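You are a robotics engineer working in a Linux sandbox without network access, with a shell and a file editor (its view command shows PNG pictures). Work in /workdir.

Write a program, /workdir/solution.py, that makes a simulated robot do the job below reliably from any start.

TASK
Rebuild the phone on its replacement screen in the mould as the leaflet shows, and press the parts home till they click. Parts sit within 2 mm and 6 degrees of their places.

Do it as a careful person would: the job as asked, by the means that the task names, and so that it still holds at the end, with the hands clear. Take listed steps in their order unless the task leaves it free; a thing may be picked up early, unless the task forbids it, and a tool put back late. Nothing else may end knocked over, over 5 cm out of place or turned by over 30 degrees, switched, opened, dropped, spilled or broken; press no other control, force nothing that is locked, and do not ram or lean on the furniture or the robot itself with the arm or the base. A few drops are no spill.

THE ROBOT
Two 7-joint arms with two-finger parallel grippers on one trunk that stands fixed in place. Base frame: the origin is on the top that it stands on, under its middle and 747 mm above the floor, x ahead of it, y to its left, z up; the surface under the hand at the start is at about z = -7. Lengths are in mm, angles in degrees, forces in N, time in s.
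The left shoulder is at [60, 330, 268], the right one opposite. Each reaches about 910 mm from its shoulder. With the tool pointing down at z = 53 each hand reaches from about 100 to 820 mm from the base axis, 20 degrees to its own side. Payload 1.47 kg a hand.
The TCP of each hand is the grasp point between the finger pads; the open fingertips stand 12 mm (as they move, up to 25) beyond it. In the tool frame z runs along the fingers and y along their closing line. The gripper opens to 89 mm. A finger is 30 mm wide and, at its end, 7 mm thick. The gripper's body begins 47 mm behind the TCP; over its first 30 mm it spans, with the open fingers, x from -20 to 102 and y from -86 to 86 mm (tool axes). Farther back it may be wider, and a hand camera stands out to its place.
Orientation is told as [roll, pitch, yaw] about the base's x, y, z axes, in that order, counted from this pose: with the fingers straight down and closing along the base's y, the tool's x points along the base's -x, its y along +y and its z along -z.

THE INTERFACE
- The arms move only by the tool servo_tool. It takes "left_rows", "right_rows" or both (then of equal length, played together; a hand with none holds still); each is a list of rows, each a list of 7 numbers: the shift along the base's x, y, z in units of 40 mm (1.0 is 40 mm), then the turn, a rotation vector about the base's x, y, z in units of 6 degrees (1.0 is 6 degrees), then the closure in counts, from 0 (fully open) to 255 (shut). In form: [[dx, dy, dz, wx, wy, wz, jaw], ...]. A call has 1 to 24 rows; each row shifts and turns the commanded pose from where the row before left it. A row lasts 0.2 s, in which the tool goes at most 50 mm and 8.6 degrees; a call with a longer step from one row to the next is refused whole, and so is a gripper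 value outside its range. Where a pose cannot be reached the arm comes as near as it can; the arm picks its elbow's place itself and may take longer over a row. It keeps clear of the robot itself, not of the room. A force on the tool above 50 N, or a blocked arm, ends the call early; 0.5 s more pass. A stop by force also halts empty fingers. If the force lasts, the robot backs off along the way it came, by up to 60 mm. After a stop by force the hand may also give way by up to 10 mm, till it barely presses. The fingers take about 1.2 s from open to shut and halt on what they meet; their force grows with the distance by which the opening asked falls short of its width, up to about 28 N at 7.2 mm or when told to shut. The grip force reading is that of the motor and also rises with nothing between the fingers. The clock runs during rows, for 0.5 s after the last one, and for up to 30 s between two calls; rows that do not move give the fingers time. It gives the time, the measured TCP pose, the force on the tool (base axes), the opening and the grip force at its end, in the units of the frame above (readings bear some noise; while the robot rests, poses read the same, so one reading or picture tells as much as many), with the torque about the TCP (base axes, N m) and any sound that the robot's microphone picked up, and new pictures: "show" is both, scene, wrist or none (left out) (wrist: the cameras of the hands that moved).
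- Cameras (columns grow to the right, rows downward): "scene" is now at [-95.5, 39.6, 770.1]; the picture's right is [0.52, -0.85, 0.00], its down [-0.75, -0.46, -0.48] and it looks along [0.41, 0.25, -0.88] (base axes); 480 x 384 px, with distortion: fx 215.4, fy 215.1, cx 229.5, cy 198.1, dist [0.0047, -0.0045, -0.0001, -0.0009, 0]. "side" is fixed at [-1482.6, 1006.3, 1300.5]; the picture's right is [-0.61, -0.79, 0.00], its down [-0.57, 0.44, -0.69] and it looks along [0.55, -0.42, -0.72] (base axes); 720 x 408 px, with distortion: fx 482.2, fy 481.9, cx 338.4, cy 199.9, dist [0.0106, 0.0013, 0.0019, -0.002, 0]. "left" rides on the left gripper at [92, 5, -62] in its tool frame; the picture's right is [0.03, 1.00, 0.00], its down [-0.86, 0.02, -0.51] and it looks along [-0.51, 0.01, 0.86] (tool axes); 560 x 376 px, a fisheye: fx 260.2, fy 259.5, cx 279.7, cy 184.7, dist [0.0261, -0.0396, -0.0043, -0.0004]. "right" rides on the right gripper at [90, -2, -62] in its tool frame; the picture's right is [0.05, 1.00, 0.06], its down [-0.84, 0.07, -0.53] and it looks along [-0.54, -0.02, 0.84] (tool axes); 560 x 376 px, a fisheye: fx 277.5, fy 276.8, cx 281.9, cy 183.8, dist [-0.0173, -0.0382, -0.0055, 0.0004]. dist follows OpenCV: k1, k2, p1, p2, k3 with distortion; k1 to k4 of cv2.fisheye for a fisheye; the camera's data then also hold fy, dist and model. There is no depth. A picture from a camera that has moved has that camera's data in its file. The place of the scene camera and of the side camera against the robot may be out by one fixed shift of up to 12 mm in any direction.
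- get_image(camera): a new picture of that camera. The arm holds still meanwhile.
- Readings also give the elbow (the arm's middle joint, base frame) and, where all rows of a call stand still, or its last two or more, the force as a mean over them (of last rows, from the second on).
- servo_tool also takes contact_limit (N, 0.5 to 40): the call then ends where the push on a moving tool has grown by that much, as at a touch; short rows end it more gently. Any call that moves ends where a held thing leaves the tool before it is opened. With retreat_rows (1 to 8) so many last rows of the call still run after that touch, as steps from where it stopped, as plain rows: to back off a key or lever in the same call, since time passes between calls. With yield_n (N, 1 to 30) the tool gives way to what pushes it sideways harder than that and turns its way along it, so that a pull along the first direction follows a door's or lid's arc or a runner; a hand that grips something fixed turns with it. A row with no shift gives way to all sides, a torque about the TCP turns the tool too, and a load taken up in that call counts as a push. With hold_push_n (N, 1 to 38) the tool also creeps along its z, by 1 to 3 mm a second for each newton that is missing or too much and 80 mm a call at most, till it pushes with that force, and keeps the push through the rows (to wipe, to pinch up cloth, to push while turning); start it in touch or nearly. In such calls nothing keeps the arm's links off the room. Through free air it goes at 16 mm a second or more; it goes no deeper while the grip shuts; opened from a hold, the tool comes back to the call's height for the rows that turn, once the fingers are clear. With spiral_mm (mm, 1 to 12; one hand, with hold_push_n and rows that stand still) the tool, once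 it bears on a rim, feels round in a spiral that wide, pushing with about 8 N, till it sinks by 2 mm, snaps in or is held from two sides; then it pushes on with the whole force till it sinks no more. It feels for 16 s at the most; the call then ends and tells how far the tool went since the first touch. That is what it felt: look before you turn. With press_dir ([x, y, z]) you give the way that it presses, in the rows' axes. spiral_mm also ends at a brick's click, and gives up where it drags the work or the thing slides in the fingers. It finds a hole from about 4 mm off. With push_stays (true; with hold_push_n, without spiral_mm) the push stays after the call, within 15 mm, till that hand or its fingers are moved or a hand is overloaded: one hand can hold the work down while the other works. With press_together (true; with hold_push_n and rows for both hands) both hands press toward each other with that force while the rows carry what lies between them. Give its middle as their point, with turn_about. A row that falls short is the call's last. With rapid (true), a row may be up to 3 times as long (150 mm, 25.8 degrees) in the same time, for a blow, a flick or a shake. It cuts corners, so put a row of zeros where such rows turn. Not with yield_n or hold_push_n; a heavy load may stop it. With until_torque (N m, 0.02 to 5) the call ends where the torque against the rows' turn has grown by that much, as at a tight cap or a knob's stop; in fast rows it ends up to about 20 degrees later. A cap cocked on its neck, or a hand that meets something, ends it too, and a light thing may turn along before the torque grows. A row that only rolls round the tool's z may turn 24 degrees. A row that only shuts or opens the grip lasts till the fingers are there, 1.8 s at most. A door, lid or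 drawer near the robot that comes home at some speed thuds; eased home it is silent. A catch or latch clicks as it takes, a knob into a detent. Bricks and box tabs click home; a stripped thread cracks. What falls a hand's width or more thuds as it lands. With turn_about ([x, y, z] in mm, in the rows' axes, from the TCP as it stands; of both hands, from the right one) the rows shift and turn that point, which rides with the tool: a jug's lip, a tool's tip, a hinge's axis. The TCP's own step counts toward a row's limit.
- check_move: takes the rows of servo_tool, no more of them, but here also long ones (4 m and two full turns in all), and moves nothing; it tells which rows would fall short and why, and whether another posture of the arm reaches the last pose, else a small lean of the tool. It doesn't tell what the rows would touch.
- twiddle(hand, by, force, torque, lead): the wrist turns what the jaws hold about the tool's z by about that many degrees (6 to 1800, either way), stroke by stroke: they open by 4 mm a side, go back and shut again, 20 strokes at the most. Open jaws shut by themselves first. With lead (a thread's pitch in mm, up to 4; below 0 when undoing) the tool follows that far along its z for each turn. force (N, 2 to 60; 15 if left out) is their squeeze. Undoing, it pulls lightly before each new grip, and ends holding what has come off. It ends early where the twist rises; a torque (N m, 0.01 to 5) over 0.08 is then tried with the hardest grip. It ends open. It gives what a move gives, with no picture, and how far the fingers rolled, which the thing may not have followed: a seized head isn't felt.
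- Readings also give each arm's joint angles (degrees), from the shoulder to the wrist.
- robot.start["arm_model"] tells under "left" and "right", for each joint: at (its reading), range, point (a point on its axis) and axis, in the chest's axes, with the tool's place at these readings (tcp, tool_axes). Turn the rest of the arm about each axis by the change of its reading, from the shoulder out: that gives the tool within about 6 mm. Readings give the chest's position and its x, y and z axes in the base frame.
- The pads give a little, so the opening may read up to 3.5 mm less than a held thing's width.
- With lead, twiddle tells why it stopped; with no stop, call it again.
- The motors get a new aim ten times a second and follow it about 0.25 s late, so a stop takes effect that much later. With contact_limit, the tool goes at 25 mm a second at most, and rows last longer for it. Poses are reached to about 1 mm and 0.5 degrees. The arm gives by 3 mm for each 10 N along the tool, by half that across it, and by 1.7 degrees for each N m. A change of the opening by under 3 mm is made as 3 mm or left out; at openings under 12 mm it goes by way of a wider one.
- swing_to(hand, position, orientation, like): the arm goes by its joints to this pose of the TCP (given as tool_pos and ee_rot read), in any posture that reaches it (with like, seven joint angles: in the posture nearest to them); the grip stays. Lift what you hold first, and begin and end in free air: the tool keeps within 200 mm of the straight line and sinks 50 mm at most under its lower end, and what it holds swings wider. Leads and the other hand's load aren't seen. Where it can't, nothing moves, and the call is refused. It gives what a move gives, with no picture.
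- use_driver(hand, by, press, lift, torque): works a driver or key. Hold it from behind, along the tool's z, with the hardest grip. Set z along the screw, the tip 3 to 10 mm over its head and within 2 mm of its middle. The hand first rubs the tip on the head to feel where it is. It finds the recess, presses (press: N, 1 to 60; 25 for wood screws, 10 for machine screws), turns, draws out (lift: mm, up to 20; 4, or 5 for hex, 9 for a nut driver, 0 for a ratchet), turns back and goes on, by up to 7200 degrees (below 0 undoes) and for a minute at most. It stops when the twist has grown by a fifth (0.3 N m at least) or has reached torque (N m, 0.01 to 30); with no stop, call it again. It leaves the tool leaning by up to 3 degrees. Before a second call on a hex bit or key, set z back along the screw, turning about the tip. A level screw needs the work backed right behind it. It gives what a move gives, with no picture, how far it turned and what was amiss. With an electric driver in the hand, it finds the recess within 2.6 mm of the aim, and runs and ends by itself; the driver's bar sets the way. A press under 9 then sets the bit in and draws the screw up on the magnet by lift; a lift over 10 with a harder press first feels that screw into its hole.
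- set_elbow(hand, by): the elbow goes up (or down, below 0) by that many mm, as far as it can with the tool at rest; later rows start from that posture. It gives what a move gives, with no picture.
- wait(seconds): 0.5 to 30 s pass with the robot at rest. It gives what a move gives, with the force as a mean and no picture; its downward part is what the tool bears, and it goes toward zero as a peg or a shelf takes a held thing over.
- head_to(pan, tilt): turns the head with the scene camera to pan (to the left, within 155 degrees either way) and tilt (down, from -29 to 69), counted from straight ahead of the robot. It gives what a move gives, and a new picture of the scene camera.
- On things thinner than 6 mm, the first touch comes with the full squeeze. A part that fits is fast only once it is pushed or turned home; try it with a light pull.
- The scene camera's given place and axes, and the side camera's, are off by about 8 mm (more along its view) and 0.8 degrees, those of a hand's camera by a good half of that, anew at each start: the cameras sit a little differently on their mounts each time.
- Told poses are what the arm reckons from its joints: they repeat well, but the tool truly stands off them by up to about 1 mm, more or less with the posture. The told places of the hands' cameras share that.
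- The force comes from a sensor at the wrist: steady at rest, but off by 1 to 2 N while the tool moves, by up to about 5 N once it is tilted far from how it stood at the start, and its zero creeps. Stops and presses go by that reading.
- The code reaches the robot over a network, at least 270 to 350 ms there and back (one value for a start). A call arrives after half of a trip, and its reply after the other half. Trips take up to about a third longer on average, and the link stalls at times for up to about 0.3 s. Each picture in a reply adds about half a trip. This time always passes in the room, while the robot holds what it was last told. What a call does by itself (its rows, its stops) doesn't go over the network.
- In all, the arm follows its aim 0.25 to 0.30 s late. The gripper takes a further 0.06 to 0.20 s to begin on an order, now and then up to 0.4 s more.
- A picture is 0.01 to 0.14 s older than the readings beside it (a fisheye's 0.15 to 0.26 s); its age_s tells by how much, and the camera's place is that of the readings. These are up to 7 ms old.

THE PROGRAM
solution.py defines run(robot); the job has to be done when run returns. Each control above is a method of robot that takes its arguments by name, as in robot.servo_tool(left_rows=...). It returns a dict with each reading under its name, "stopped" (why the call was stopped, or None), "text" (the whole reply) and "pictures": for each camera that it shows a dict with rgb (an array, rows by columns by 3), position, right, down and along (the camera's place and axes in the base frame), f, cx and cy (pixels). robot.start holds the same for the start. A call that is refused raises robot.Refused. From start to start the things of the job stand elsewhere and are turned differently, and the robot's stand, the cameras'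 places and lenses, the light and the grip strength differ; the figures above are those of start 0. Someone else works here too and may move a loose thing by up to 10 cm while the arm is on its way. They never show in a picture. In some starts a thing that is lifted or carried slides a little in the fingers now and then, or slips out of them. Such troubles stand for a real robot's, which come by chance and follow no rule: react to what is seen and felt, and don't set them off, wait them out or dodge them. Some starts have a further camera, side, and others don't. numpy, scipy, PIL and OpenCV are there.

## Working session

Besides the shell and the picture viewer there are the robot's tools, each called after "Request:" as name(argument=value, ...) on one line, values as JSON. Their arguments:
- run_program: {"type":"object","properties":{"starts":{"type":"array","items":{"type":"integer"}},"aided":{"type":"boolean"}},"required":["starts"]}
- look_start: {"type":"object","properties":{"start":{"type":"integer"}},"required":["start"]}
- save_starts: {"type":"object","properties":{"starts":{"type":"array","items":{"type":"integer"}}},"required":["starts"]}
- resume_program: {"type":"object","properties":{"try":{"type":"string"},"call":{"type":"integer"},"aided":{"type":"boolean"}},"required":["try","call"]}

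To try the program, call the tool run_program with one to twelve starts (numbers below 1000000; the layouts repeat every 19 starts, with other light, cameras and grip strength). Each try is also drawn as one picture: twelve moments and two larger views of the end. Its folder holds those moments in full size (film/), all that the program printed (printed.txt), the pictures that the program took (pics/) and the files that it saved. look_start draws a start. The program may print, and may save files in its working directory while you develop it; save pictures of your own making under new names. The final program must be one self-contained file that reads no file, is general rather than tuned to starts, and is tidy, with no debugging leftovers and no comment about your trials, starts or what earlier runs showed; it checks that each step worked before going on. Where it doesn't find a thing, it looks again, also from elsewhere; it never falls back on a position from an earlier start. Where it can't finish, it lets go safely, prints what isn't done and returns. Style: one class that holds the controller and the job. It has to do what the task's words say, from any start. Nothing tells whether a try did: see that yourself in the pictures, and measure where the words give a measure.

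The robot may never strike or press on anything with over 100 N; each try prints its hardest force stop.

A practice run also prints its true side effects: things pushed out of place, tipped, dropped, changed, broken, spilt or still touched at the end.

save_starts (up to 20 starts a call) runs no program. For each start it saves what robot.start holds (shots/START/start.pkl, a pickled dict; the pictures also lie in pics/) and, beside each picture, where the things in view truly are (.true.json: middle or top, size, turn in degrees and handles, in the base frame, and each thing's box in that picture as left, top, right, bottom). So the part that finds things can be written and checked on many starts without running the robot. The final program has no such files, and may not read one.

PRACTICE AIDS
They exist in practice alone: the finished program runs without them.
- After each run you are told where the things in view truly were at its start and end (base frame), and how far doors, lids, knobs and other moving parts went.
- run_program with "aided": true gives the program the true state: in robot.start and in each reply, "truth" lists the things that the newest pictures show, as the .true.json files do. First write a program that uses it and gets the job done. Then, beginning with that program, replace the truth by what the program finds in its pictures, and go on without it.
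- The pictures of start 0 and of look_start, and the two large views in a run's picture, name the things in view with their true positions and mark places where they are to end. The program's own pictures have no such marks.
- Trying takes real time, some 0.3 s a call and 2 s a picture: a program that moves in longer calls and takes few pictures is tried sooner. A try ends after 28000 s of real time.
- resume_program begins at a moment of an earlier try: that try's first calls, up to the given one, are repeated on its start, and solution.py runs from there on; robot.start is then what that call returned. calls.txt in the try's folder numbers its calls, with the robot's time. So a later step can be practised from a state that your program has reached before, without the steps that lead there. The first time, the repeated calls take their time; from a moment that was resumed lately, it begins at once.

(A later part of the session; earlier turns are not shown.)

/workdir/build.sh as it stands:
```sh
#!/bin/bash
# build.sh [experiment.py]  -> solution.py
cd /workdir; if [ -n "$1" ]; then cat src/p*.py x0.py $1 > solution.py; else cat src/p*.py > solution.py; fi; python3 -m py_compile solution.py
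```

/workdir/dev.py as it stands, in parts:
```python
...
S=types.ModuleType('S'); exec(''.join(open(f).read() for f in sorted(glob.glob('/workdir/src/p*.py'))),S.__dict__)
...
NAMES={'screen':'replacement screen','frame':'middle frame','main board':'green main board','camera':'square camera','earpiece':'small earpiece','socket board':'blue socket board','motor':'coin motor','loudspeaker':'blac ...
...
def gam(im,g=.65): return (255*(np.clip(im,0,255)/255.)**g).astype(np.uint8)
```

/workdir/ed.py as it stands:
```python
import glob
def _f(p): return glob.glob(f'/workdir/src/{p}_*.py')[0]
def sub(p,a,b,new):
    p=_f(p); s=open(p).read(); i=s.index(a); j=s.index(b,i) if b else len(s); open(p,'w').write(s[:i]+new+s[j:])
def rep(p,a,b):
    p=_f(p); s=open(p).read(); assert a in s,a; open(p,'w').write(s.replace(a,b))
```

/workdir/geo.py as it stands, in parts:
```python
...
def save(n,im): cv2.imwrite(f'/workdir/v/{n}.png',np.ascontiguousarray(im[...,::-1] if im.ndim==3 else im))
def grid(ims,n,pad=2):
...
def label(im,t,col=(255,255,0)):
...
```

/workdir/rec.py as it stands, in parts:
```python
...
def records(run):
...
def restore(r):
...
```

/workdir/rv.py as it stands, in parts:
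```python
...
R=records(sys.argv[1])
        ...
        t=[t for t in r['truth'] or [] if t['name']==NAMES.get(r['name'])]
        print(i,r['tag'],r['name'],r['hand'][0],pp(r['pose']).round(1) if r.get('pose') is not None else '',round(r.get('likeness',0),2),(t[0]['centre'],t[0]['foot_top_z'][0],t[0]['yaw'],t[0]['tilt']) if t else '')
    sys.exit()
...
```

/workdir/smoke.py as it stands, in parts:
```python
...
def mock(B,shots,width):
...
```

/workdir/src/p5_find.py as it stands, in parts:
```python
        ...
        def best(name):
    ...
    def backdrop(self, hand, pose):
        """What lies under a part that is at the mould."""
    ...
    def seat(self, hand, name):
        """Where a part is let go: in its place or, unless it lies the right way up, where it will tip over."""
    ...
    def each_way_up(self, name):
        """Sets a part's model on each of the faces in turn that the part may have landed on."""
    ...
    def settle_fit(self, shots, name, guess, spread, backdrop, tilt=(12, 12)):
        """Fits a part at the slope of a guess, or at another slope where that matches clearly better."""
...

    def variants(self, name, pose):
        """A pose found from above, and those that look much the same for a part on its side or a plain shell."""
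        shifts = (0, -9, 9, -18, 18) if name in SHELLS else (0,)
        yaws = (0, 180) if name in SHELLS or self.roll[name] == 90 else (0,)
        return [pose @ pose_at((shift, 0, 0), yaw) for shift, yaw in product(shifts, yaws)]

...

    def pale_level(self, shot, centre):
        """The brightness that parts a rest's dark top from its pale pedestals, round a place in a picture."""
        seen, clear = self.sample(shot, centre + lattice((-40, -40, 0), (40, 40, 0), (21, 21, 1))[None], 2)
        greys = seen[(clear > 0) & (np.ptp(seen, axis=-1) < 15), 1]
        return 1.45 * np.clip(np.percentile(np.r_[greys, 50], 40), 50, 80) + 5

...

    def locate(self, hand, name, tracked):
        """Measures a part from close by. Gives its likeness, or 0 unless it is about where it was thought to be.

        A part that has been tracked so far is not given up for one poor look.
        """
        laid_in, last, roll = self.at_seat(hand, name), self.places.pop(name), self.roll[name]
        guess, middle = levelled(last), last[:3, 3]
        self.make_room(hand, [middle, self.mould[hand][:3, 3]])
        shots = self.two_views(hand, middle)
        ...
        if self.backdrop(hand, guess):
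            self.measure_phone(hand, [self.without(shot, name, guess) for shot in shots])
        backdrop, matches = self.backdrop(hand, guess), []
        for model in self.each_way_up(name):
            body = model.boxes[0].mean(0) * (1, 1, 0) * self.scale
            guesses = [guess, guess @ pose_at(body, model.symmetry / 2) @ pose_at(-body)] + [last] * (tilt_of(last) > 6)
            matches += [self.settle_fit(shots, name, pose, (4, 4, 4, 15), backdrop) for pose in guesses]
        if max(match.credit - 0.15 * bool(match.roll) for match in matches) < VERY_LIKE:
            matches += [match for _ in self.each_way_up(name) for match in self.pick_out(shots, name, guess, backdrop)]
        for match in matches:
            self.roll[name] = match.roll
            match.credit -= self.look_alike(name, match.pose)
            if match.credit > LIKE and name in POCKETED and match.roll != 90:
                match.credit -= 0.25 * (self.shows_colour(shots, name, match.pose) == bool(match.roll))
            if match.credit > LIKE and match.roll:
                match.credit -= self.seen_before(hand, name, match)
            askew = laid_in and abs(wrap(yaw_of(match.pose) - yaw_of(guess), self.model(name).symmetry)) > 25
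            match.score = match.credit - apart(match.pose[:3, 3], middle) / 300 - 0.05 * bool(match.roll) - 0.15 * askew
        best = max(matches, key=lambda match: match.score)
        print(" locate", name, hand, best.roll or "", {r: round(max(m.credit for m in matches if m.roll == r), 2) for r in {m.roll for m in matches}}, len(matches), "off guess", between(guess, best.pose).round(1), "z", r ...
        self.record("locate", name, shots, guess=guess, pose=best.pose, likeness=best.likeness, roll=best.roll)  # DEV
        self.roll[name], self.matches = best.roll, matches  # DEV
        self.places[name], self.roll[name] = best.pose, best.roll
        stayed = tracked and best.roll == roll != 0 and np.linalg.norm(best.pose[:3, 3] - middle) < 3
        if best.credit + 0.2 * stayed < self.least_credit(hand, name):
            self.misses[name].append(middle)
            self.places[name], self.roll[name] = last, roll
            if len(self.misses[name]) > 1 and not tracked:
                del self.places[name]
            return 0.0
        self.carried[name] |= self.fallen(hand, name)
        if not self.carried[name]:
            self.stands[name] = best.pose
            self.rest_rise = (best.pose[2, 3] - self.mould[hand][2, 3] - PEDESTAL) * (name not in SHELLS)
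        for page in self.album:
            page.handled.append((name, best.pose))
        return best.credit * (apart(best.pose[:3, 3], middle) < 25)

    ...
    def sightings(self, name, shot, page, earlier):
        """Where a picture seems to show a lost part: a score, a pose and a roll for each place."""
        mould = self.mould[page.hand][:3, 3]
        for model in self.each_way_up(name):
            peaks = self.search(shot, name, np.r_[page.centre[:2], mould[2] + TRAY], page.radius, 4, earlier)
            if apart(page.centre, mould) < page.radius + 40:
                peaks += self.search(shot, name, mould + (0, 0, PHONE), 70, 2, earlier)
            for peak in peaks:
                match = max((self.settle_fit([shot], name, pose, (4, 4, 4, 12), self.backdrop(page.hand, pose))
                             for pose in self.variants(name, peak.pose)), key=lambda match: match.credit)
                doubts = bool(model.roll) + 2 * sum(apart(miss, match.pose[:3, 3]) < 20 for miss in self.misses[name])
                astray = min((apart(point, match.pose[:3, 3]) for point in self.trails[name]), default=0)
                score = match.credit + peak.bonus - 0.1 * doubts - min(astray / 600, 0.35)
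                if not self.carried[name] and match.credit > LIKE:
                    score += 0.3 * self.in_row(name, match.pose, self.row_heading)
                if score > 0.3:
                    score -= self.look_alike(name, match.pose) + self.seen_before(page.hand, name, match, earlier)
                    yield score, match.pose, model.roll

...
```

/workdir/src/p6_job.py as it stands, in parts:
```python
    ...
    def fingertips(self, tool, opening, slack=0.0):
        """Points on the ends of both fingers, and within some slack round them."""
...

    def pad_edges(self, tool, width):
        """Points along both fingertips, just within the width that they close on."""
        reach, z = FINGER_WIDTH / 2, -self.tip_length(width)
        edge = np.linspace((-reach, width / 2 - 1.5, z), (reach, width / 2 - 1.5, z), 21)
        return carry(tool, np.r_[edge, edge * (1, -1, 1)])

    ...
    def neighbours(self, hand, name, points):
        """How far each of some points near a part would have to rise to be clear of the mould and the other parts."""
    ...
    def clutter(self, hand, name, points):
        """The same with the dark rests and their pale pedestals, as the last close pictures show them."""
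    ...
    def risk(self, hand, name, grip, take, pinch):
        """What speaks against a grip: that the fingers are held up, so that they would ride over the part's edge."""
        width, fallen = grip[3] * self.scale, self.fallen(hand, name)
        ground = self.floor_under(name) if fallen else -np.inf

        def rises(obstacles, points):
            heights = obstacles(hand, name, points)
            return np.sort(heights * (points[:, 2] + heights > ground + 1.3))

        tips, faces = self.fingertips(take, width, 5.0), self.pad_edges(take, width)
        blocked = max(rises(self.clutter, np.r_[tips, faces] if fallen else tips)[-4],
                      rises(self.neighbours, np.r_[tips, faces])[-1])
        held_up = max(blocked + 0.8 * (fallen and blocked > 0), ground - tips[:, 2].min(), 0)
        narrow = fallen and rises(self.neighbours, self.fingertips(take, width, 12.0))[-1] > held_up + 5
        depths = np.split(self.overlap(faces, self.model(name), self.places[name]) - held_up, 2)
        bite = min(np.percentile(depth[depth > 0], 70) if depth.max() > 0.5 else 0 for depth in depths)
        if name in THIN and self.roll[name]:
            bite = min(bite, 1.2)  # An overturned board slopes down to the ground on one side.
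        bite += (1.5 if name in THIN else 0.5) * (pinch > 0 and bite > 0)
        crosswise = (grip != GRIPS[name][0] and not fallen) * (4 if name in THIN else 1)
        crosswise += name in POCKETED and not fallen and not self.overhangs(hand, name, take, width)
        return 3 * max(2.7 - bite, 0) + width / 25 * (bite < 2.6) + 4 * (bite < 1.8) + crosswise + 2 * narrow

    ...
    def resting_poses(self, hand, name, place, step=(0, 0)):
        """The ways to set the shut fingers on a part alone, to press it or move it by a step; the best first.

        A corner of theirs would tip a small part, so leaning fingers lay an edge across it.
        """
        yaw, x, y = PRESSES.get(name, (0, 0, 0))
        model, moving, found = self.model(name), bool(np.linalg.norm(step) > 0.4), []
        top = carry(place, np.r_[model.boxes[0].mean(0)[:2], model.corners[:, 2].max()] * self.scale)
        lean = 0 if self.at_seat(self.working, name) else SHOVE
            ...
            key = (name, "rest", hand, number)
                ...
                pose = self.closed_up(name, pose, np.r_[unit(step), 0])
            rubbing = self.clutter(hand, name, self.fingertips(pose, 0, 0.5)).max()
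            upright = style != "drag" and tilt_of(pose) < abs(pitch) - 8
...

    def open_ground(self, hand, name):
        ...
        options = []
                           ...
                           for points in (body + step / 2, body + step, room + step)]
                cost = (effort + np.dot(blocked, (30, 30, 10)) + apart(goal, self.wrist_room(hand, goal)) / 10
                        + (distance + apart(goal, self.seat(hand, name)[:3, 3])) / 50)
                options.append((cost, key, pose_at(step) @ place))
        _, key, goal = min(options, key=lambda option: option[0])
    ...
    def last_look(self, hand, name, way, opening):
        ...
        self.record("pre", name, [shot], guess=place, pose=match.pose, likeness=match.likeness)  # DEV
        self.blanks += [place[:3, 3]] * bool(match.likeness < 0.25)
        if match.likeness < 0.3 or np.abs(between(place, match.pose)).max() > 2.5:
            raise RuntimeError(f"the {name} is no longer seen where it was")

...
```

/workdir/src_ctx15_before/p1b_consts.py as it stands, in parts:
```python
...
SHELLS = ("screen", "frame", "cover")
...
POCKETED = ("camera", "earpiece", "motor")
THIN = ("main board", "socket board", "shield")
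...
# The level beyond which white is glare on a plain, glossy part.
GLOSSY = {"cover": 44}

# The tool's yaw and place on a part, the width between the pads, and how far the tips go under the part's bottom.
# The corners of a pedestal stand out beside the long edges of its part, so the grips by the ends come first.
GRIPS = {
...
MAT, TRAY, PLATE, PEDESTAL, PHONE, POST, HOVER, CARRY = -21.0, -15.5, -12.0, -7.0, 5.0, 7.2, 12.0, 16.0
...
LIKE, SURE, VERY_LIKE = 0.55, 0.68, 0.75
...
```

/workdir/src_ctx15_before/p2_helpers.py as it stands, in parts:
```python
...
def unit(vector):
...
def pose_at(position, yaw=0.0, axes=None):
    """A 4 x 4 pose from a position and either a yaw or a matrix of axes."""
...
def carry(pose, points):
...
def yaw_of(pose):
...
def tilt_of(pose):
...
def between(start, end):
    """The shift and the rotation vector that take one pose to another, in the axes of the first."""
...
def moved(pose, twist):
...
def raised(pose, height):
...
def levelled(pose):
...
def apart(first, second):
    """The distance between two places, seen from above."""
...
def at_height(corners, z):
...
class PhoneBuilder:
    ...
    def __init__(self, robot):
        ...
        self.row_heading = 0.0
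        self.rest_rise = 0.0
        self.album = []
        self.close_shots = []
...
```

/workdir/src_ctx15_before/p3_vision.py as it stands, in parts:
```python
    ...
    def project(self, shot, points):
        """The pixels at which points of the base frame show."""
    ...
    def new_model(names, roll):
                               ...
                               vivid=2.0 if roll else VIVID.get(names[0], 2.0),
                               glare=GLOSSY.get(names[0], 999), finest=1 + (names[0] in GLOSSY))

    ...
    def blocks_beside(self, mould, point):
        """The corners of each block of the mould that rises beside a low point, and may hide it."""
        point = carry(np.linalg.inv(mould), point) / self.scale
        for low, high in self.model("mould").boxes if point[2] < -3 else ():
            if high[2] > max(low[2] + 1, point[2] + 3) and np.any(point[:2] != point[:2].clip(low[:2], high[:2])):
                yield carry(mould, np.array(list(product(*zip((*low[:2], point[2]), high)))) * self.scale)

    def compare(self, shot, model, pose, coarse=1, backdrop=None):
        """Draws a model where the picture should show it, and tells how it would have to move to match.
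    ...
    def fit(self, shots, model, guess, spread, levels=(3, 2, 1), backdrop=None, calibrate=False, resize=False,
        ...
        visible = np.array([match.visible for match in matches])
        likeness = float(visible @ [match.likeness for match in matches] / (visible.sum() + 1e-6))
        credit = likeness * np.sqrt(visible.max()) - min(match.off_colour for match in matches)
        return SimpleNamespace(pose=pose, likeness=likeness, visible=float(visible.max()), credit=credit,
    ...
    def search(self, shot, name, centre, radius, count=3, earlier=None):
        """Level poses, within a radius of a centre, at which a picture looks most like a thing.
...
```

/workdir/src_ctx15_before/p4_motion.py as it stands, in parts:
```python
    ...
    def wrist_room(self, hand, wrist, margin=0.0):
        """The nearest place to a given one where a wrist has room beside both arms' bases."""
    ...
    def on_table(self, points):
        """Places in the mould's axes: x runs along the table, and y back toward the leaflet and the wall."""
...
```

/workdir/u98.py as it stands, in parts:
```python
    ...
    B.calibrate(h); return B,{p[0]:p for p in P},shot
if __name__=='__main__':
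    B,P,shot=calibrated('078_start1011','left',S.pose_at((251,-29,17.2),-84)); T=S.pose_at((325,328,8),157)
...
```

View /workdir/v/a.png

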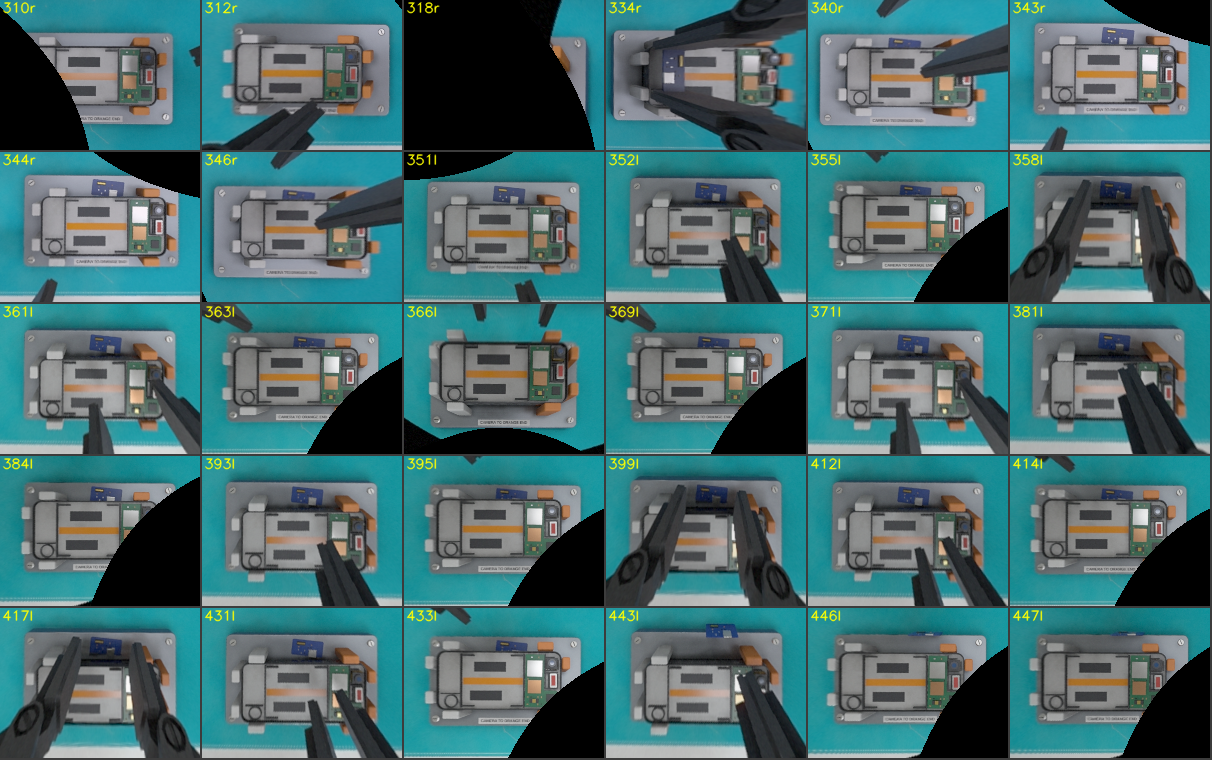

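```bash
cd /workdir && cat > u104.py <<'E'
# u104.py RUN idx:shot ... crops round the TRUE place, with the fit from the truth
from rec import *
def truth_pose(r,R):
    for q in R[R.index(r) if False else [id(x) for x in R].index(id(r))::-1]:
        t=[t for t in q['truth'] or [] if t['name']==NAMES[r['name']]]
        if t: return S.pose_at([*t[0]['centre'][:2],t[0]['foot_top_z'][0]],t[0]['yaw'])
if __name__=='__main__':
  ims=[]
  for a in sys.argv[1:]:
    if 'start' in a: R=records(a); continue
    i,k=(list(map(int,a.split(':')))+[0])[:2]; r=R[i]; B,shots=restore(r); s=shots[k]; P=truth_pose(r,R); n=r['name']; B.roll[n]=0
    m=B.settle_fit([s],n,P,(4,4,4,12),B.backdrop(r['hand'],P))
    pk=B.search(s,n,np.r_[P[:2,3],r['mould'][2,3]+S.TRAY],30,2,shots[1] if r['tag']=='again' and len(shots)>1 else None)
    print(a,'fit',round(m.likeness,2),round(m.visible,2),round(m.credit,2),S.between(P,m.pose).round(),[(round(p.score,2),round(p.bonus,2),S.between(P,p.pose).round()[[0,1,5]].tolist()) for p in pk])
    half=60; c=B.project(s,P[:3,3]).round().astype(int).clip(0,(559,375)); im=np.pad(gam(s.rgb),((half,half),(half,half),(0,0)))[c[1]:c[1]+2*half,c[0]:c[0]+2*half]
    ims.append(label(cv2.resize(im,None,fx=2.2,fy=2.2,interpolation=cv2.INTER_CUBIC).copy(),a))
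  save('a',grid(ims,4))
E
python3 rv.py 083_start5004 shield | sed -n 11,17p | cut -c1-60; python3 u104.py 083_start1021 50 51 52 53 083_start5004 63:0 63:1 65 66
```

```text
60 locate shield r [339.3 122.8   5.7  -4.9 -15.8 175.4] 0.6
61 locate shield r [302.6 124.8  18.5   0.   -0.  -97. ] 0.0
62 again shield r [ 266.6 -174.8   -0.9  -14.9    4.3   88.7
63 again shield r [ 266.6 -174.8   -0.9  -14.9    4.3   88.7
64 again shield r [ 266.6 -174.8   -0.9  -14.9    4.3   88.7
65 again shield l [272.8 176.    0.8   0.    0.   -6.2] 0 ([
66 again shield r [ 316.5 -112.4    0.6    1.6   15.4   -6.2
50 fit 0.91 1.0 0.91 [-1. -0. -2. -0. -0. -1.] [(0.84, 0.3, [-6.0, -2.0, 178.0]), (0.73, 0.3, [-6.0, 28.0, -175.0])]
51 fit 0.69 0.75 0.6 [-2.  0.  1.  0. -0.  8.] [(0.69, 0.3, [-13.0, -0.0, -160.0]), (0.6, 0.3, [-5.0, -14.0, -145.0])]
52 fit 0.0 0.0 -1.0 [0. 0. 0. 0. 0. 0.] []
53 fit 0.97 1.0 0.97 [ 0. -1. -1. -0.  0. -0.] [(0.86, 0.3, [-5.0, -1.0, 178.0]), (0.76, 0.25, [12.0, 2.0, 178.0])]
63:0 fit 0.27 0.98 0.27 [ 1. -1.  2.  8. 13. -1.] [(0.76, 0.26, [-8.0, 0.0, 179.0]), (0.68, 0.19, [-7.0, -18.0, 179.0])]
63:1 fit 0.18 1.0 0.18 [-1.  1. -1. -8.  2.  2.] [(0.49, 0.0, [-8.0, -2.0, 179.0]), (0.47, 0.0, [-8.0, -19.0, -174.0])]
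65 fit 0.87 1.0 0.87 [ 1.  1. -0.  0.  0. -0.] [(1.04, 0.3, [0.0, 5.0, -2.0]), (0.89, 0.27, [4.0, 21.0, -9.0])]
66 fit 0.0 0.0 -1.0 [0. 0. 0. 0. 0. 0.] []
```

View /workdir/v/a.png

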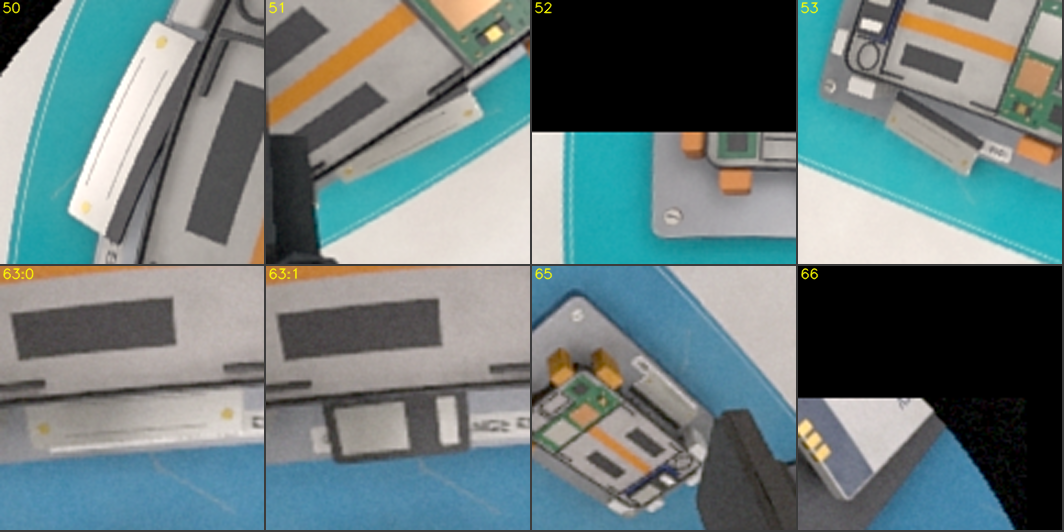

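```bash
cd /workdir && grep -ho "last look [-0-9.]* [0-9.]*" runs/0[5-8]*/log.txt | awk '{print $4}' | sort -n | awk '{a[NR]=$1} END{print NR,a[1],a[3],a[10],a[30],a[int(NR/2)]}'; python3 - <<'E'
from ed import *
# plain parts
rep('p1b','''GLOSSY = {"cover": 44}
''','''GLOSSY = {"cover": 44}
# The shifts along its x by which a plain part may lie off the place, and the heading, that it seems to have.
PLAIN = {"shield": (0, -6, 6), **dict.fromkeys(SHELLS, (0, -9, 9, -18, 18))}
''')
rep('p3','''glare=GLOSSY.get(names[0], 999), finest=1 + (names[0] in GLOSSY))''','''glare=GLOSSY.get(names[0], 999), finest=1 + (names[0] in GLOSSY),
                               coarsest=2 if names[0] in POCKETED else 6 if names[0] in SHELLS else 3)''')
sub('p5','    def variants(','    def pale_level','''    def variants(self, shot, name, poses):
        """Poses found from above and those that look much the same, in the order in which a picture favours them."""
        model, yaws = self.model(name), (0, 180) if name in PLAIN or self.roll[name] == 90 else (0,)
        poses = [pose @ pose_at((x, 0, 0), yaw) for pose, x, yaw in product(poses, PLAIN.get(name, (0,)), yaws)]
        return sorted(poses, key=lambda pose: -self.compare(shot, model, pose, model.coarsest).likeness)

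    def pick_out(self, shots, name, guess, backdrop):
        """Matches of a part anywhere near a guess in two pictures, at any height."""
        heights, matches = self.mould[shots[0].camera][2, 3] + np.arange(MAT, HOVER, 3.0), []
        for shot, other in (shots, shots[::-1]):
            eye = self.eye(shot)[:3, 3]
            for peak in self.search(shot, name, guess[:3, 3], 30, 2):
                ray = peak.pose[:3, 3] - eye
                poses = [pose_at(eye + ray * (z - eye[2]) / ray[2], yaw_of(peak.pose)) for z in heights]
                pose = self.variants(other, name, poses)[0]
                matches.append(self.settle_fit(shots, name, pose, (4, 4, 4, 12), backdrop))
        return matches

    def leaning(self, shots, name, match, backdrop):
        """Matches of a part that leans on something, about where it has been matched lying flat."""
        self.roll[name] = match.roll
        return [self.settle_fit(shots, name, moved(levelled(match.pose), (0, 0, 0, 0, slope, 0)), (4, 4, 4, 12), backdrop)
                for slope in (-55, -28, 28, 55)]

''')
rep('p5','''for pose in self.variants(name, peak.pose)), key''','''for pose in self.variants(shot, name, [peak.pose])[:2]), key''')
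rep('p5','''            matches += [match for _ in self.each_way_up(name) for match in self.pick_out(shots, name, guess, backdrop)]
''','''            matches += [match for _ in self.each_way_up(name) for match in self.pick_out(shots, name, guess, backdrop)]
            flat = max(matches, key=lambda match: match.credit - (match.roll != roll))
            if self.carried[name] and name in THIN and 0.25 < flat.credit < VERY_LIKE:
                matches += self.leaning(shots, name, flat, backdrop)
''')
# phone hides low things
rep('p3','''        """The corners of each block of the mould that rises beside a low point, and may hide it."""
        point = carry(np.linalg.inv(mould), point) / self.scale
        for low, high in self.model("mould").boxes if point[2] < -3 else ():
            if high[2] > max(low[2] + 1, point[2] + 3) and np.any(point[:2] != point[:2].clip(low[:2], high[:2])):
                yield carry(mould, np.array(list(product(*zip((*low[:2], point[2]), high)))) * self.scale)
''','''        """The corners of the phone and of each block of the mould that rises beside a low point, and may hide it."""
        point = carry(np.linalg.inv(mould), point) / self.scale
        if point[2] > -3:
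            return
        if self.seated:
            rim = self.model("screen").slabs[0].corners[:, :2]
            yield carry(mould, np.r_[at_height(rim, 0), at_height(rim, PHONE)] * self.scale)
        for low, high in self.model("mould").boxes:
            if high[2] > max(low[2] + 1, point[2] + 3) and np.any(point[:2] != point[:2].clip(low[:2], high[:2])):
                yield carry(mould, np.array(list(product(*zip((*low[:2], point[2]), high)))) * self.scale)
''')
rep('p6','''        self.blanks += [place[:3, 3]] * bool(match.likeness < 0.25)
        if match.likeness < 0.3 or np.abs(between(place, match.pose)).max() > 2.5:
''','''        if match.visible > 0.2 and (match.likeness < 0.3 or np.abs(between(place, match.pose)).max() > 2.5):
            self.blanks += [place[:3, 3]] * bool(match.likeness < 0.25)
''')
# finger shanks
rep('p6','''    def pad_edges(''','''    def shanks(self, tool, opening):
        """Points farther up both fingers, which overhang their ends where they lean."""
        return np.concatenate([self.fingertips(tool @ pose_at((0, 0, height)), opening) for height in (6, 12)])[::4]

    def pad_edges(''')
rep('p6','''rises(self.neighbours, np.r_[tips, faces])[-1])''','''rises(self.neighbours, np.r_[tips, faces, self.shanks(take, width + 8)])[-1])''')
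rep('p6','''rubbing = self.clutter(hand, name, self.fingertips(pose, 0, 0.5)).max()''','''rubbing = self.clutter(hand, name, np.r_[self.fingertips(pose, 0, 0.5), self.shanks(pose, 0)]).max()''')
E
./build.sh; cat u55.py; cat u91.py
```

```text
920 0.01 0.48 0.7 0.98 1.0
# lists recorded close views in which a small part lies off its pedestal/seat, by tilt
from rec import *
import collections
out=[]
for d in sorted(glob.glob('runs/0[34]*/records.pkl')):
    run=d.split('/')[1]
    if run<'038': continue
    R=pickle.load(open(d,'rb')); seen=set()
    for i,r in enumerate(R):
        if r['tag']!='locate' or 'gain' not in r: continue
        for n in S.ROLLS:
            t=[t for t in r['truth'] or [] if t['name']==NAMES[n]]
            if not t or n in r['seated']: continue
            t=t[0]; z=t['foot_top_z'][0]-r['mould'][2,3]; k=(n,*np.round(np.array(t['centre'][:2])/4))
            if S.apart(t['centre'],r['guess'][:3,3])<28 and k not in seen and (t['tilt']>60 or z<-11):
                seen.add(k); out.append((run,i,n,t['tilt'],round(z)))
pickle.dump(out,open('fallen.pkl','wb'))
print(collections.Counter((n,int(round(t/90))*90) for _,_,n,t,_ in out))
print([(o[0],o[1],o[2][:4],o[3],o[4]) for o in out if 60<o[3]<120 or (o[3]>60 and o[2] not in S.POCKETED)])
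from u90 import *
import time
a=sys.argv[1:]
for i in range(0,len(a),3):
    B,shots,r=setup(a[i],a[i+1],int(a[i+2])); h=r['hand']; n=a[i+1]; t=time.time(); W=B.ways(h,n); best={}
    for w in W: best.setdefault(w.keys[1][1:],w)
    print(a[i:i+3],'%.0fs'%(time.time()-t),[(k[0],k[2],k[3],w.note[4:6],round(float(w.cost),1),round(float(w.risk),1)) for k,w in best.items()][:4])
    g=S.raised(B.seat(h,n),1) if B.at_seat(h,n) else B.open_ground(h,n); p=B.lying(h,n); st=(g-p)[:2,3]
    print('    slide',(B.on_table(g[:3,3])-B.on_table(p[:3,3])).round()[:2],[(w.style,w.key[3],round(float(w.cost),1),round(S.tilt_of(w.pose))) for w in B.resting_poses(h,n,p,st)[:4]],'%.0fs'%(time.time()-t))
```

```bash
cd /workdir && python3 - <<'E'
from ed import *
rep('p6','if match.visible > 0.2 and (match.likeness < 0.3','if match.visible > 0.35 and (match.likeness < 0.3')
rep('p6','''                cost = (effort + np.dot(blocked, (30, 30, 10)) + apart(goal, self.wrist_room(hand, goal)) / 10
                        + (distance + apart(goal, self.seat(hand, name)[:3, 3])) / 50)
''','''                on_brink = 0 < np.mean(self.neighbours(hand, name, body + 0.85 * step - (0, 0, 4)) > 0) < 0.75
                cost = (effort + np.dot(blocked, (30, 30, 10)) + apart(goal, self.wrist_room(hand, goal)) / 10
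                        + 3 * on_brink + (distance + apart(goal, self.seat(hand, name)[:3, 3])) / 50)
''')
rep('p5','''            self.stands[name] = best.pose
            self.rest_rise = (best.pose[2, 3] - self.mould[hand][2, 3] - PEDESTAL) * (name not in SHELLS)
''','''            self.places[name] = self.stands[name] = self.level_with_others(hand, name, best.pose)
''')
rep('p5','''    def locate(self''','''    def level_with_others(self, hand, name, pose):
        """The pose of a part on its pedestal, drawn toward the height that all the small parts' pedestals have."""
        if name in SHELLS:
            self.rest_rise = 0.0
            return pose
        self.rises[name] = pose[2, 3] - self.mould[hand][2, 3] - PEDESTAL
        self.rest_rise = np.median(list(self.rises.values()))
        excess = (self.rises[name] - self.rest_rise) * (len(self.rises) > 2)
        return raised(pose, np.clip(excess, -0.6, 0.6) - excess)

    def locate(self''')
rep('p2','''        self.rest_rise = 0.0
''','''        self.rises = {}
        self.rest_rise = 0.0
''')
E
./build.sh; cat u90.py | head -20; cat dev.py; nproc
```

```text
# u90.py run name k ... : rectified views round a located part, with the clutter heights
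from smoke import *
def setup(run,name,k):
    R=records(run); rs=[r for r in R if r['tag']=='locate' and r['name']==name]; r=rs[k]; B,shots=restore(r)
    mock(B,shots,0); B.places={name:r['pose']}; B.stands={}; B.carried={n:n==name or n in r['seated'] for n in S.ORDER}; B.tried=[]
    for q in R:
        if q['tag']=='locate' and q['name'] not in B.stands: B.stands[q['name']]=q['pose']
        for t in q['truth'] or []:
            for n in S.ORDER:
                if NAMES[n]==t['name'] and not B.carried[n] and n not in B.places: B.places[n]=B.stands[n]=S.pose_at([*t['centre'][:2],r['mould'][2,3]-7],t['yaw'])
    B.rest_rise=rs[0]['pose'][2,3]-rs[0]['mould'][2,3]-S.PEDESTAL; B.roll[name]=r['roll']
    B.close_shots=[(s,B.pale_level(s,r['guess'][:3,3])) for s in shots]
    return B,shots,r
def draw(run,name,k):
    B,shots,r=setup(run,name,k); h=r['hand']; M=B.mould[h]; c=B.on_table(r['pose'][:3,3])
    g=np.arange(-45,45,.5); X,Y=np.meshgrid(g+c[0],g+c[1]); P=S.carry(M,np.c_[X.ravel(),Y.ravel(),np.full(X.size,c[2])])
    H=np.concatenate([B.clutter(h,name,p) for p in np.array_split(P,20)]).reshape(X.shape)
    row=[np.uint8(np.clip(B.sample(s,P.reshape(*X.shape,3))[0]*1.5,0,255))[...,::-1] for s in shots]+[cv2.applyColorMap(np.uint8(np.clip(H/15,0,1)*255),cv2.COLORMAP_JET)]
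    ring=S.carry(M,c+[[14*np.cos(a),14*np.sin(a),0] for a in range(12)])
    print(run,name,k,[np.median(B.sample(s,ring[None],2)[0][0],axis=0).round() for s in shots],[round(p) for _,p in B.close_shots])
import glob,types,sys,time,os
from geo import *
np.set_printoptions(precision=2,suppress=True,linewidth=200)
S=types.ModuleType('S'); exec(''.join(open(f).read() for f in sorted(glob.glob('/workdir/src/p*.py'))),S.__dict__)
from scipy.spatial.transform import Rotation as Rot
def shot_of(B,f,h):
    p=pickle.load(open(f,'rb')); r=p['read']
    tool=S.pose_at(r[h+'_tool_pos'],axes=Rot.from_euler('xyz',r[h+'_ee_rot'],degrees=True).as_matrix())
    s=B.make_shot(h,p,tool,r[h+'_gripper_width']); s.truth=p.get('truth'); return s
def pp(P): return np.r_[P[:3,3],Rot.from_matrix(P[:3,:3]).as_euler('xyz',degrees=True)]
def viz(m,z=2,g=1.3):
    a=m.seen*(0.5+0.5*m.clear[...,None])*g; e=128+3*(m.seen-m.drawn)*m.clear[...,None]
    return cv2.resize(np.clip(np.hstack([a,m.drawn*g,e]),0,255).astype(np.uint8),None,fx=z,fy=z,interpolation=cv2.INTER_CUBIC)
NAMES={'screen':'replacement screen','frame':'middle frame','main board':'green main board','camera':'square camera','earpiece':'small earpiece','socket board':'blue socket board','motor':'coin motor','loudspeaker':'black loudspeaker','battery':'flat battery','shield':'steel shield','cover':'blue rear cover'}
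def fake(s=9): return S.PhoneBuilder(types.SimpleNamespace(start=pickle.load(open(f'/workdir/shots/{s}/start.pkl','rb'))))
def cam(B,s): E=B.eye(s); return dict(s.lens,position=E[:3,3],right=E[:3,0],down=E[:3,1],along=E[:3,2])
def gam(im,g=.65): return (255*(np.clip(im,0,255)/255.)**g).astype(np.uint8)
2
```

```bash
cd /workdir && cat > u105.py <<'E'
# u105.py RUN... : replays the locates of carried parts that were poor or low, against the recorded result and the truth
from smoke import *
import io,contextlib
for d in [d for a in sys.argv[1:] for d in sorted(glob.glob(f'runs/{a}*'))]:
    R=records(d[5:]); first=set(); T={}; prev={}; seen=set()
    for i,r in enumerate(R):
        for t in r['truth'] or []: T[t['name']]=t
        if r['tag']!='locate': continue
        n=r['name']; was=prev.get(n,0); prev[n]=r['roll'] if r['likeness']>.6 else was
        if n not in first: first.add(n); continue
        loc=S.carry(np.linalg.inv(r['mould']),r['pose'][:3,3]); t=T[NAMES[n]]; key=(n,*np.round(r['guess'][:2,3]/6))
        if key in seen or not (r['likeness']<.75 or (loc[2]<-3 and np.hypot(*loc[:2])<100)): continue
        seen.add(key); B,shots=restore(r); h=r['hand']; mock(B,shots,0); B.places={n:r['guess']}; B.stands={}; B.carried={m:True for m in S.ORDER}; B.roll[n]=was; B.misses[n]=[]; B.album=[]; B.blanks=[]
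        B.two_views=lambda *a:shots; B.record=lambda *a,**k:None; t0=time.time()
        with contextlib.redirect_stdout(io.StringIO()): B.locate(h,n,True)
        m=max(B.matches,key=lambda m:m.score); e=[round(S.apart(p[:3,3],t['centre'])) for p in (r['pose'],m.pose)]
        if abs(m.likeness-r['likeness'])>.06 and max(m.credit,r['likeness'])>.45 or (abs(e[0]-e[1])>2 and min(e)<5):
            print(d[5:8]+d[14:],i,n[:6],'old %.2f'%r['likeness'],e[0],r['roll'],'new %.2f/%.2f'%(m.likeness,m.credit),e[1],m.roll,'tilt',round(S.tilt_of(m.pose)),t['tilt'],'%.0fs'%(time.time()-t0),flush=True)
E
(timeout 560 python3 u105.py 083_start1021 083_start5000 083_start5001 083_start5002 > o1.txt 2>&1 &) ; timeout 560 python3 u105.py 083_start5003 083_start5004 083_start5005 083_start5006 > o2.txt 2>&1; cat o1.txt o2.txt
```

```text
0831021 48 shield old 0.21 103 0 new 0.88/0.88 101 0 tilt 55 0 8s
0831021 73 shield old 0.56 298 0 new 0.74/0.74 322 180 tilt 14 0 8s
0831021 107 shield old 0.55 1 180 new 0.91/0.91 1 0 tilt 0 0 12s
0835000 35 socket old 0.71 0 0 new 0.85/0.85 0 0 tilt 0 0 2s
0835001 42 loudsp old 0.67 0 0 new 0.86/0.86 0 0 tilt 0 0 3s
0835002 51 shield old 0.08 63 0 new 0.78/0.77 93 180 tilt 0 0 10s
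0835003 27 socket old 0.58 1 0 new 0.87/0.87 1 0 tilt 0 0 2s
0835003 47 shield old 0.75 83 180 new 0.82/0.81 86 180 tilt 0 0 8s
0835004 67 shield old 0.66 286 0 new 0.83/0.83 265 180 tilt 55 0 8s
0835004 69 shield old 0.66 269 0 new 0.82/0.82 270 180 tilt 55 0 8s
0835004 70 shield old 0.70 272 0 new 0.85/0.85 277 0 tilt 55 0 9s
0835004 71 shield old 0.68 262 0 new 0.82/0.82 288 0 tilt 55 0 8s
0835004 72 shield old 0.65 262 0 new 0.81/0.81 275 0 tilt 55 0 7s
0835004 73 shield old 0.71 270 180 new 0.84/0.84 280 0 tilt 55 0 7s
0835004 76 shield old 0.67 287 0 new 0.85/0.85 290 0 tilt 55 0 9s
0835004 78 shield old 0.69 267 0 new 0.84/0.84 270 180 tilt 55 0 8s
0835004 79 shield old 0.68 265 180 new 0.82/0.82 280 0 tilt 55 0 8s
0835005 55 loudsp old 0.92 1 0 new 0.79/0.79 1 0 tilt 31 37 2s
0835005 65 shield old 0.16 68 0 new 0.65/0.54 108 0 tilt 55 0 10s
0835005 82 shield old 0.56 1 180 new 0.90/0.86 1 0 tilt 11 26 9s
0835005 95 shield old 0.39 356 0 new 0.52/0.52 342 0 tilt 0 26 9s
```

```bash
cd /workdir && cat > u106.py <<'E'
from u104 import *
R=records('083_start5000'); ims=[]
for i,r in enumerate(R):
    if r['tag']=='locate' and r['name']=='socket board' and .35<r['likeness']<.5:
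        B,shots=restore(r); n=r['name']; bd=B.backdrop(r['hand'],r['pose'])
        ms=B.leaning(shots,n,types.SimpleNamespace(roll=0,pose=r['pose']),bd)+B.leaning(shots,n,types.SimpleNamespace(roll=0,pose=r['pose']@S.pose_at((0,0,0),180)),bd)
        print(i,[(round(m.likeness,2),round(float(m.credit),2),round(S.tilt_of(m.pose))) for m in ms],[B.on_table(B.eye(s)[:3,3]).round() for s in shots])
        for s in shots:
            half=50; c=B.project(s,r['pose'][:3,3]).round().astype(int); im=np.pad(gam(s.rgb),((half,half),(half,half),(0,0)))[c[1]:c[1]+2*half,c[0]:c[0]+2*half]; ims.append(cv2.resize(im,None,fx=2.5,fy=2.5))
save('a',grid(ims,4))
E
python3 u106.py
```

```text
38 [(0.47, 0.29, 42), (0.26, 0.13, 16), (0.62, 0.53, 55), (0.6, 0.48, 56), (0.21, 0.11, 57), (0.21, 0.09, 50), (0.15, 0.01, 18), (0.42, 0.28, 55)] [array([-26., 112., 107.]), array([ -4.,  -1., 107.])]
39 [(0.35, 0.19, 55), (0.34, 0.22, 14), (0.62, 0.54, 54), (0.58, 0.48, 56), (0.19, 0.09, 57), (0.21, 0.08, 48), (0.09, -0.09, 28), (0.25, 0.15, 55)] [array([ -5.,  -1., 107.]), array([-26., 112., 107.])]
```

View /workdir/v/a.png

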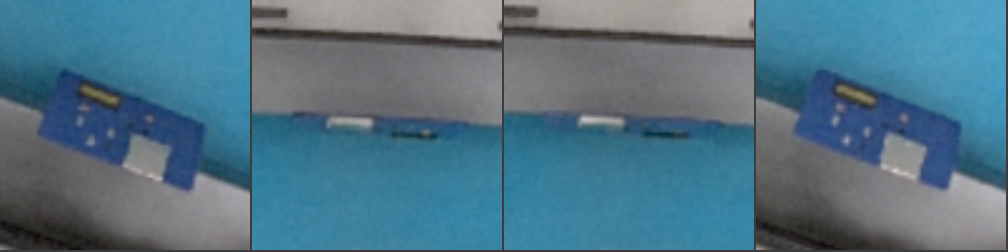

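```bash
cd /workdir && python3 - <<'E'
from ed import *
rep('p3','''        likeness = float(visible @ [match.likeness for match in matches] / (visible.sum() + 1e-6))
''','''        weights = visible * [abs(unit(pose[:3, 3] - shot.told[:3, 3]) @ pose[:3, 2]) for shot in shots]
        likeness = float(weights @ [match.likeness for match in matches] / (weights.sum() + 1e-6))
''')
rep('p5','''            flat = max(matches, key=lambda match: match.credit - (match.roll != roll))
            if self.carried[name] and name in THIN and 0.25 < flat.credit < VERY_LIKE:
                matches += self.leaning(shots, name, flat, backdrop)
''','''            flat = max(matches, key=lambda match: match.likeness * (not match.roll))
            if self.carried[name] and name not in (*PLAIN, *POCKETED) and 0.3 < flat.likeness < VERY_LIKE:
                matches += self.leaning(shots, name, flat, backdrop)
''')
rep('p5','''        return [self.settle_fit(shots, name, moved(levelled(match.pose), (0, 0, 0, 0, slope, 0)), (4, 4, 4, 12), backdrop)
                for slope in (-55, -28, 28, 55)]
''','''        poses = [moved(levelled(match.pose), (0, 0, 0, 0, slope, 0)) for slope in (-45, 45)]
        return [self.settle_fit(shots, name, pose, (4, 4, 4, 12), backdrop) for pose in poses]
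''')
rep('p5','''        model, yaws = self.model(name), (0, 180) if name in PLAIN or self.roll[name] == 90 else (0,)
        poses = [pose @ pose_at((x, 0, 0), yaw) for pose, x, yaw in product(poses, PLAIN.get(name, (0,)), yaws)]
''','''        model, plain = self.model(name), name in PLAIN and not self.roll[name]
        shifts, yaws = PLAIN[name] if plain else (0,), (0, 180) if plain or model.roll == 90 else (0,)
        poses = [pose @ pose_at((shift, 0, 0), yaw) for pose, shift, yaw in product(poses, shifts, yaws)]
''')
E
./build.sh; (timeout 560 python3 u105.py 083_start1021 083_start5000 083_start5001 083_start5002 > o1.txt 2>&1 &) ; timeout 560 python3 u105.py 083_start5003 083_start5004 083_start5005 083_start5006 > o2.txt 2>&1; cat o1.txt o2.txt
```

```text
0831021 48 shield old 0.21 103 0 new 0.69/0.68 98 0 tilt 0 0 5s
0831021 58 shield old 0.41 339 0 new 0.49/0.49 360 180 tilt 16 0 5s
0831021 107 shield old 0.55 1 180 new 0.91/0.91 1 0 tilt 0 0 9s
0835000 35 socket old 0.71 0 0 new 0.85/0.85 0 0 tilt 0 0 2s
0835000 38 socket old 0.40 0 0 new 0.73/0.62 1 0 tilt 56 55 4s
0835001 42 loudsp old 0.67 0 0 new 0.86/0.86 0 0 tilt 0 0 3s
0835002 51 shield old 0.08 63 0 new 0.77/0.76 93 180 tilt 0 0 7s
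0835003 27 socket old 0.58 1 0 new 0.87/0.87 1 0 tilt 0 0 2s
0835004 60 shield old 0.62 85 180 new 0.69/0.65 85 180 tilt 0 0 8s
0835005 55 loudsp old 0.92 1 0 new 0.79/0.79 1 0 tilt 31 37 2s
0835005 82 shield old 0.56 1 180 new 0.90/0.86 1 0 tilt 11 26 8s
0835005 95 shield old 0.39 356 0 new 0.52/0.52 342 0 tilt 0 26 6s
0835005 108 shield old 0.47 284 180 new 0.36/0.36 286 0 tilt 0 26 6s
```

```bash
cd /workdir && python3 - <<'E'
from ed import *
rep('p5','''            if match.credit > LIKE and match.roll:
''','''            astray = apart(match.pose[:3, 3], middle)
            if match.credit > LIKE and (match.roll or astray > 25):
''')
rep('p5','''match.score = match.credit - apart(match.pose[:3, 3], middle) / 300 -''','''match.score = match.credit - astray / 300 -''')
E
./build.sh; cat > u107.py <<'E'
from u104 import *
R=records('083_start1021')
for i in (50,51,53):
    r=R[i]; B,shots=restore(r); n=r['name']; B.carried[n]=True; P=truth_pose(r,R); t=time.time(); B.trails[n]=[B.seat(r['hand'],n)[:3,3]]
    page=types.SimpleNamespace(hand=r['hand'],centre=r['centre'],radius=r['radius'])
    print(i,sorted([(round(float(s),2),round(S.apart(p[:3,3],P[:3,3])),k) for s,p,k in B.sightings(n,shots[0],page,shots[1])])[::-1][:4],round(time.time()-t))
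E
python3 u107.py & python3 u91.py 083_start5000 "socket board" 3 083_start5005 shield 3 083_start5005 shield 4 083_start5006 "socket board" 6 083_start5002 "socket board" 5 083_start5005 "socket board" 8; wait; python3 u89.py 083_start1021 "socket board"; python3 u89.py 083_start5001 shield; grep -h -A1 "snag" runs/083_start500[56]/log.txt | cut -c1-200 | head -12
```

```text
50 [(0.9, 10, 0), (0.43, 85, 180), (0.42, 13, 0), (0.41, 9, 180)] 7
51 [(0.86, 86, 180), (0.66, 91, 0), (0.63, 10, 180), (0.58, 14, 0)] 8
53 [(1.17, 1, 0), (1.14, 10, 0), (0.79, 9, 180), (0.51, 3, 180)] 9
['083_start5000', 'socket board', '3'] 3s [(0, 12, 0, (12, 0), 14.2, 5.0), (1, 0, 0, (0, 0), 17.1, 12.8), (1, 0, -5, (0, 0), 17.4, 12.8), (1, 0, 5, (0, 0), 17.4, 12.8)]
    slide [10.  2.] [('wedge', 4, -0.3, 25), ('wedge', 5, 0.7, 25), ('drag', 0, 2.2, 18), ('drag', 1, 7.7, 18)] 3s
['083_start5005', 'shield', '3'] 2s [(1, 0, 0, (6, 9), 22.9, 12.8), (1, 0, 13, (3, 9), 23.1, 12.8), (1, 0, 5, (6, 9), 23.3, 12.8), (1, 0, 17, (3, 9), 23.4, 12.8)]
    slide [-10.  -0.] [('wedge', 4, -1.0, 25), ('wedge', 6, 0.0, 25), ('shove', 5, 12.5, 21), ('shove', 7, 13.5, 21)] 3s
['083_start5005', 'shield', '4'] 5s [(1, 0, 0, (3, 6), 20.9, 12.8), (1, 0, 5, (3, 6), 21.3, 12.8), (1, 0, 13, (0, 6), 21.5, 12.8), (1, 0, -5, (6, 6), 21.8, 12.8)]
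    slide [-10.  -0.] [('wedge', 4, -1.0, 25), ('wedge', 5, -0.0, 25), ('drag', 2, 20.4, 20), ('drag', 0, 20.6, 22)] 6s
['083_start5006', 'socket board', '6'] 4s [(0, 12, 0, (-12, 0), 8.7, 2.8), (0, 21, 0, (-21, 0), 12.1, 3.3), (0, 0, 13, (0, 0), 13.8, 9.9), (0, 0, 17, (0, 0), 14.1, 9.9)]
    slide [ 1. 25.] [('drag', 0, 3.3, 18), ('drag', 3, 3.4, 18), ('drag', 2, 4.5, 18), ('wedge', 4, 19.2, 25)] 4s
['083_start5002', 'socket board', '5'] 4s [(0, 12, 0, (-12, 0), 11.0, 5.0), (0, 0, -17, (0, 0), 14.1, 9.9), (1, 0, 0, (0, 0), 15.7, 12.8), (0, 0, -13, (0, 0), 15.8, 11.9)]
    slide [-17.  -1.] [('wedge', 4, -1.0, 25), ('wedge', 5, -0.0, 25), ('drag', 0, 2.2, 18), ('drag', 1, 4.5, 18)] 4s
['083_start5005', 'socket board', '8'] 7s [(1, 21, 0, (21, 0), 16.0, 4.6), (1, 0, -13, (0, 0), 17.4, 11.3), (0, 21, 0, (-24, 0), 17.5, 3.5), (1, 0, -17, (0, 0), 17.8, 11.3)]
    slide [-9.  5.] [('wedge', 4, -1.0, 25), ('wedge', 5, 0.0, 25), ('drag', 2, 2.2, 18), ('drag', 0, 2.2, 19)] 8s
0 r 0.89 177 -88 -7 0 T(177,-87,-5,0) | (0,0,0,0,0,3,8.1,3) r0.0 ll0.91 dn-0.1 w34.1 LET GO  ~
1 r -0.00 -46 6 4 0 T(5,-38,-10,0) |   ~
2 r -0.00 -46 6 4 0  | S2 1.09  ~
3 r 0.83 6 -39 -12 0  | (1,180,0,0,0,0,5.5,0) r12.8 rest0 t18 0.95 slid 15/24  
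4 r 0.87 -3 -49 -12 0 T(-3,-48,-10,0) | (0,0,0,0,-12,0,4.0,12) r2.8 ll0.58 dn0.5 w34.1 put  
5 r 0.89 -46 6 4 0 T(-46,7,7,1) | rest2 t0 1.23 slid 1/0  
6 r 0.88 -46 6 5 0 T(-46,6,7,0) | rest2 t0 1.88 pressed  
7 r 0.90 -46 6 3 0 T(-46,7,5,0) |   
0 r 0.91 311 49 -7 0 T(311,50,-6,0) | (0,0,0,0,0,0,1.1,0) r0.0 ll0.92 dn-0.2 w50.8 LET GO  
1 r 0.24 83 7 -22 0 T(7,-41,-11,0) |   ~
2 r 0.24 83 7 -22 0  | S12 0.73  ~
3 r 0.31 264 37 -11 0  | S10 0.77  ~
4 l 0.80 7 -41 -12 0 T(7,-42,-11,0) | (0,180,0,0,-12,0,0.0,12) r3.0 ll0.43 dn-0.7 w50.8 put  
5 l 0.84 35 0 7 0 T(35,0,8,0) | rest0 t0 2.11 pressed  
6 l 0.84 34 1 6 0 T(35,0,7,0) |   
snag 1.5 [-0.2 -0.1  0. ] grip False [-0.12  0.09  2.64] 33.7 32.5 [ 0.8 -0.3  1.1] lifted 0.0 [-0.1  0.1 -0.3]
Trying again: the fingers missed the socket board.
--
snag 1.5 [0.  0.  0.1] grip True [-0.27 -1.23  2.35] 16.7 14.0 [ 0.3 -0.5 -0.2] lifted 0.0 [-0.2 -0.4  0. ]
Trying again: the fingers missed the socket board.
--
snag 1.5 [-0.2  0.3  0.1] grip True [ 0.44 -2.02  1.81] 16.6 14.0 [-0.1  0.4  0.3] lifted 0.0 [-0.2  0.5  0.3]
Trying again: the fingers missed the socket board.
--
snag 1.5 [0.  0.6 0.9] grip True [-1.3   0.09  0.65] 16.7 15.0 [ 0.3 -0.2 -0.1] lifted 0.0 [-0.2  0.5 -0.3]
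Trying again: the fingers missed the socket board.
--
```

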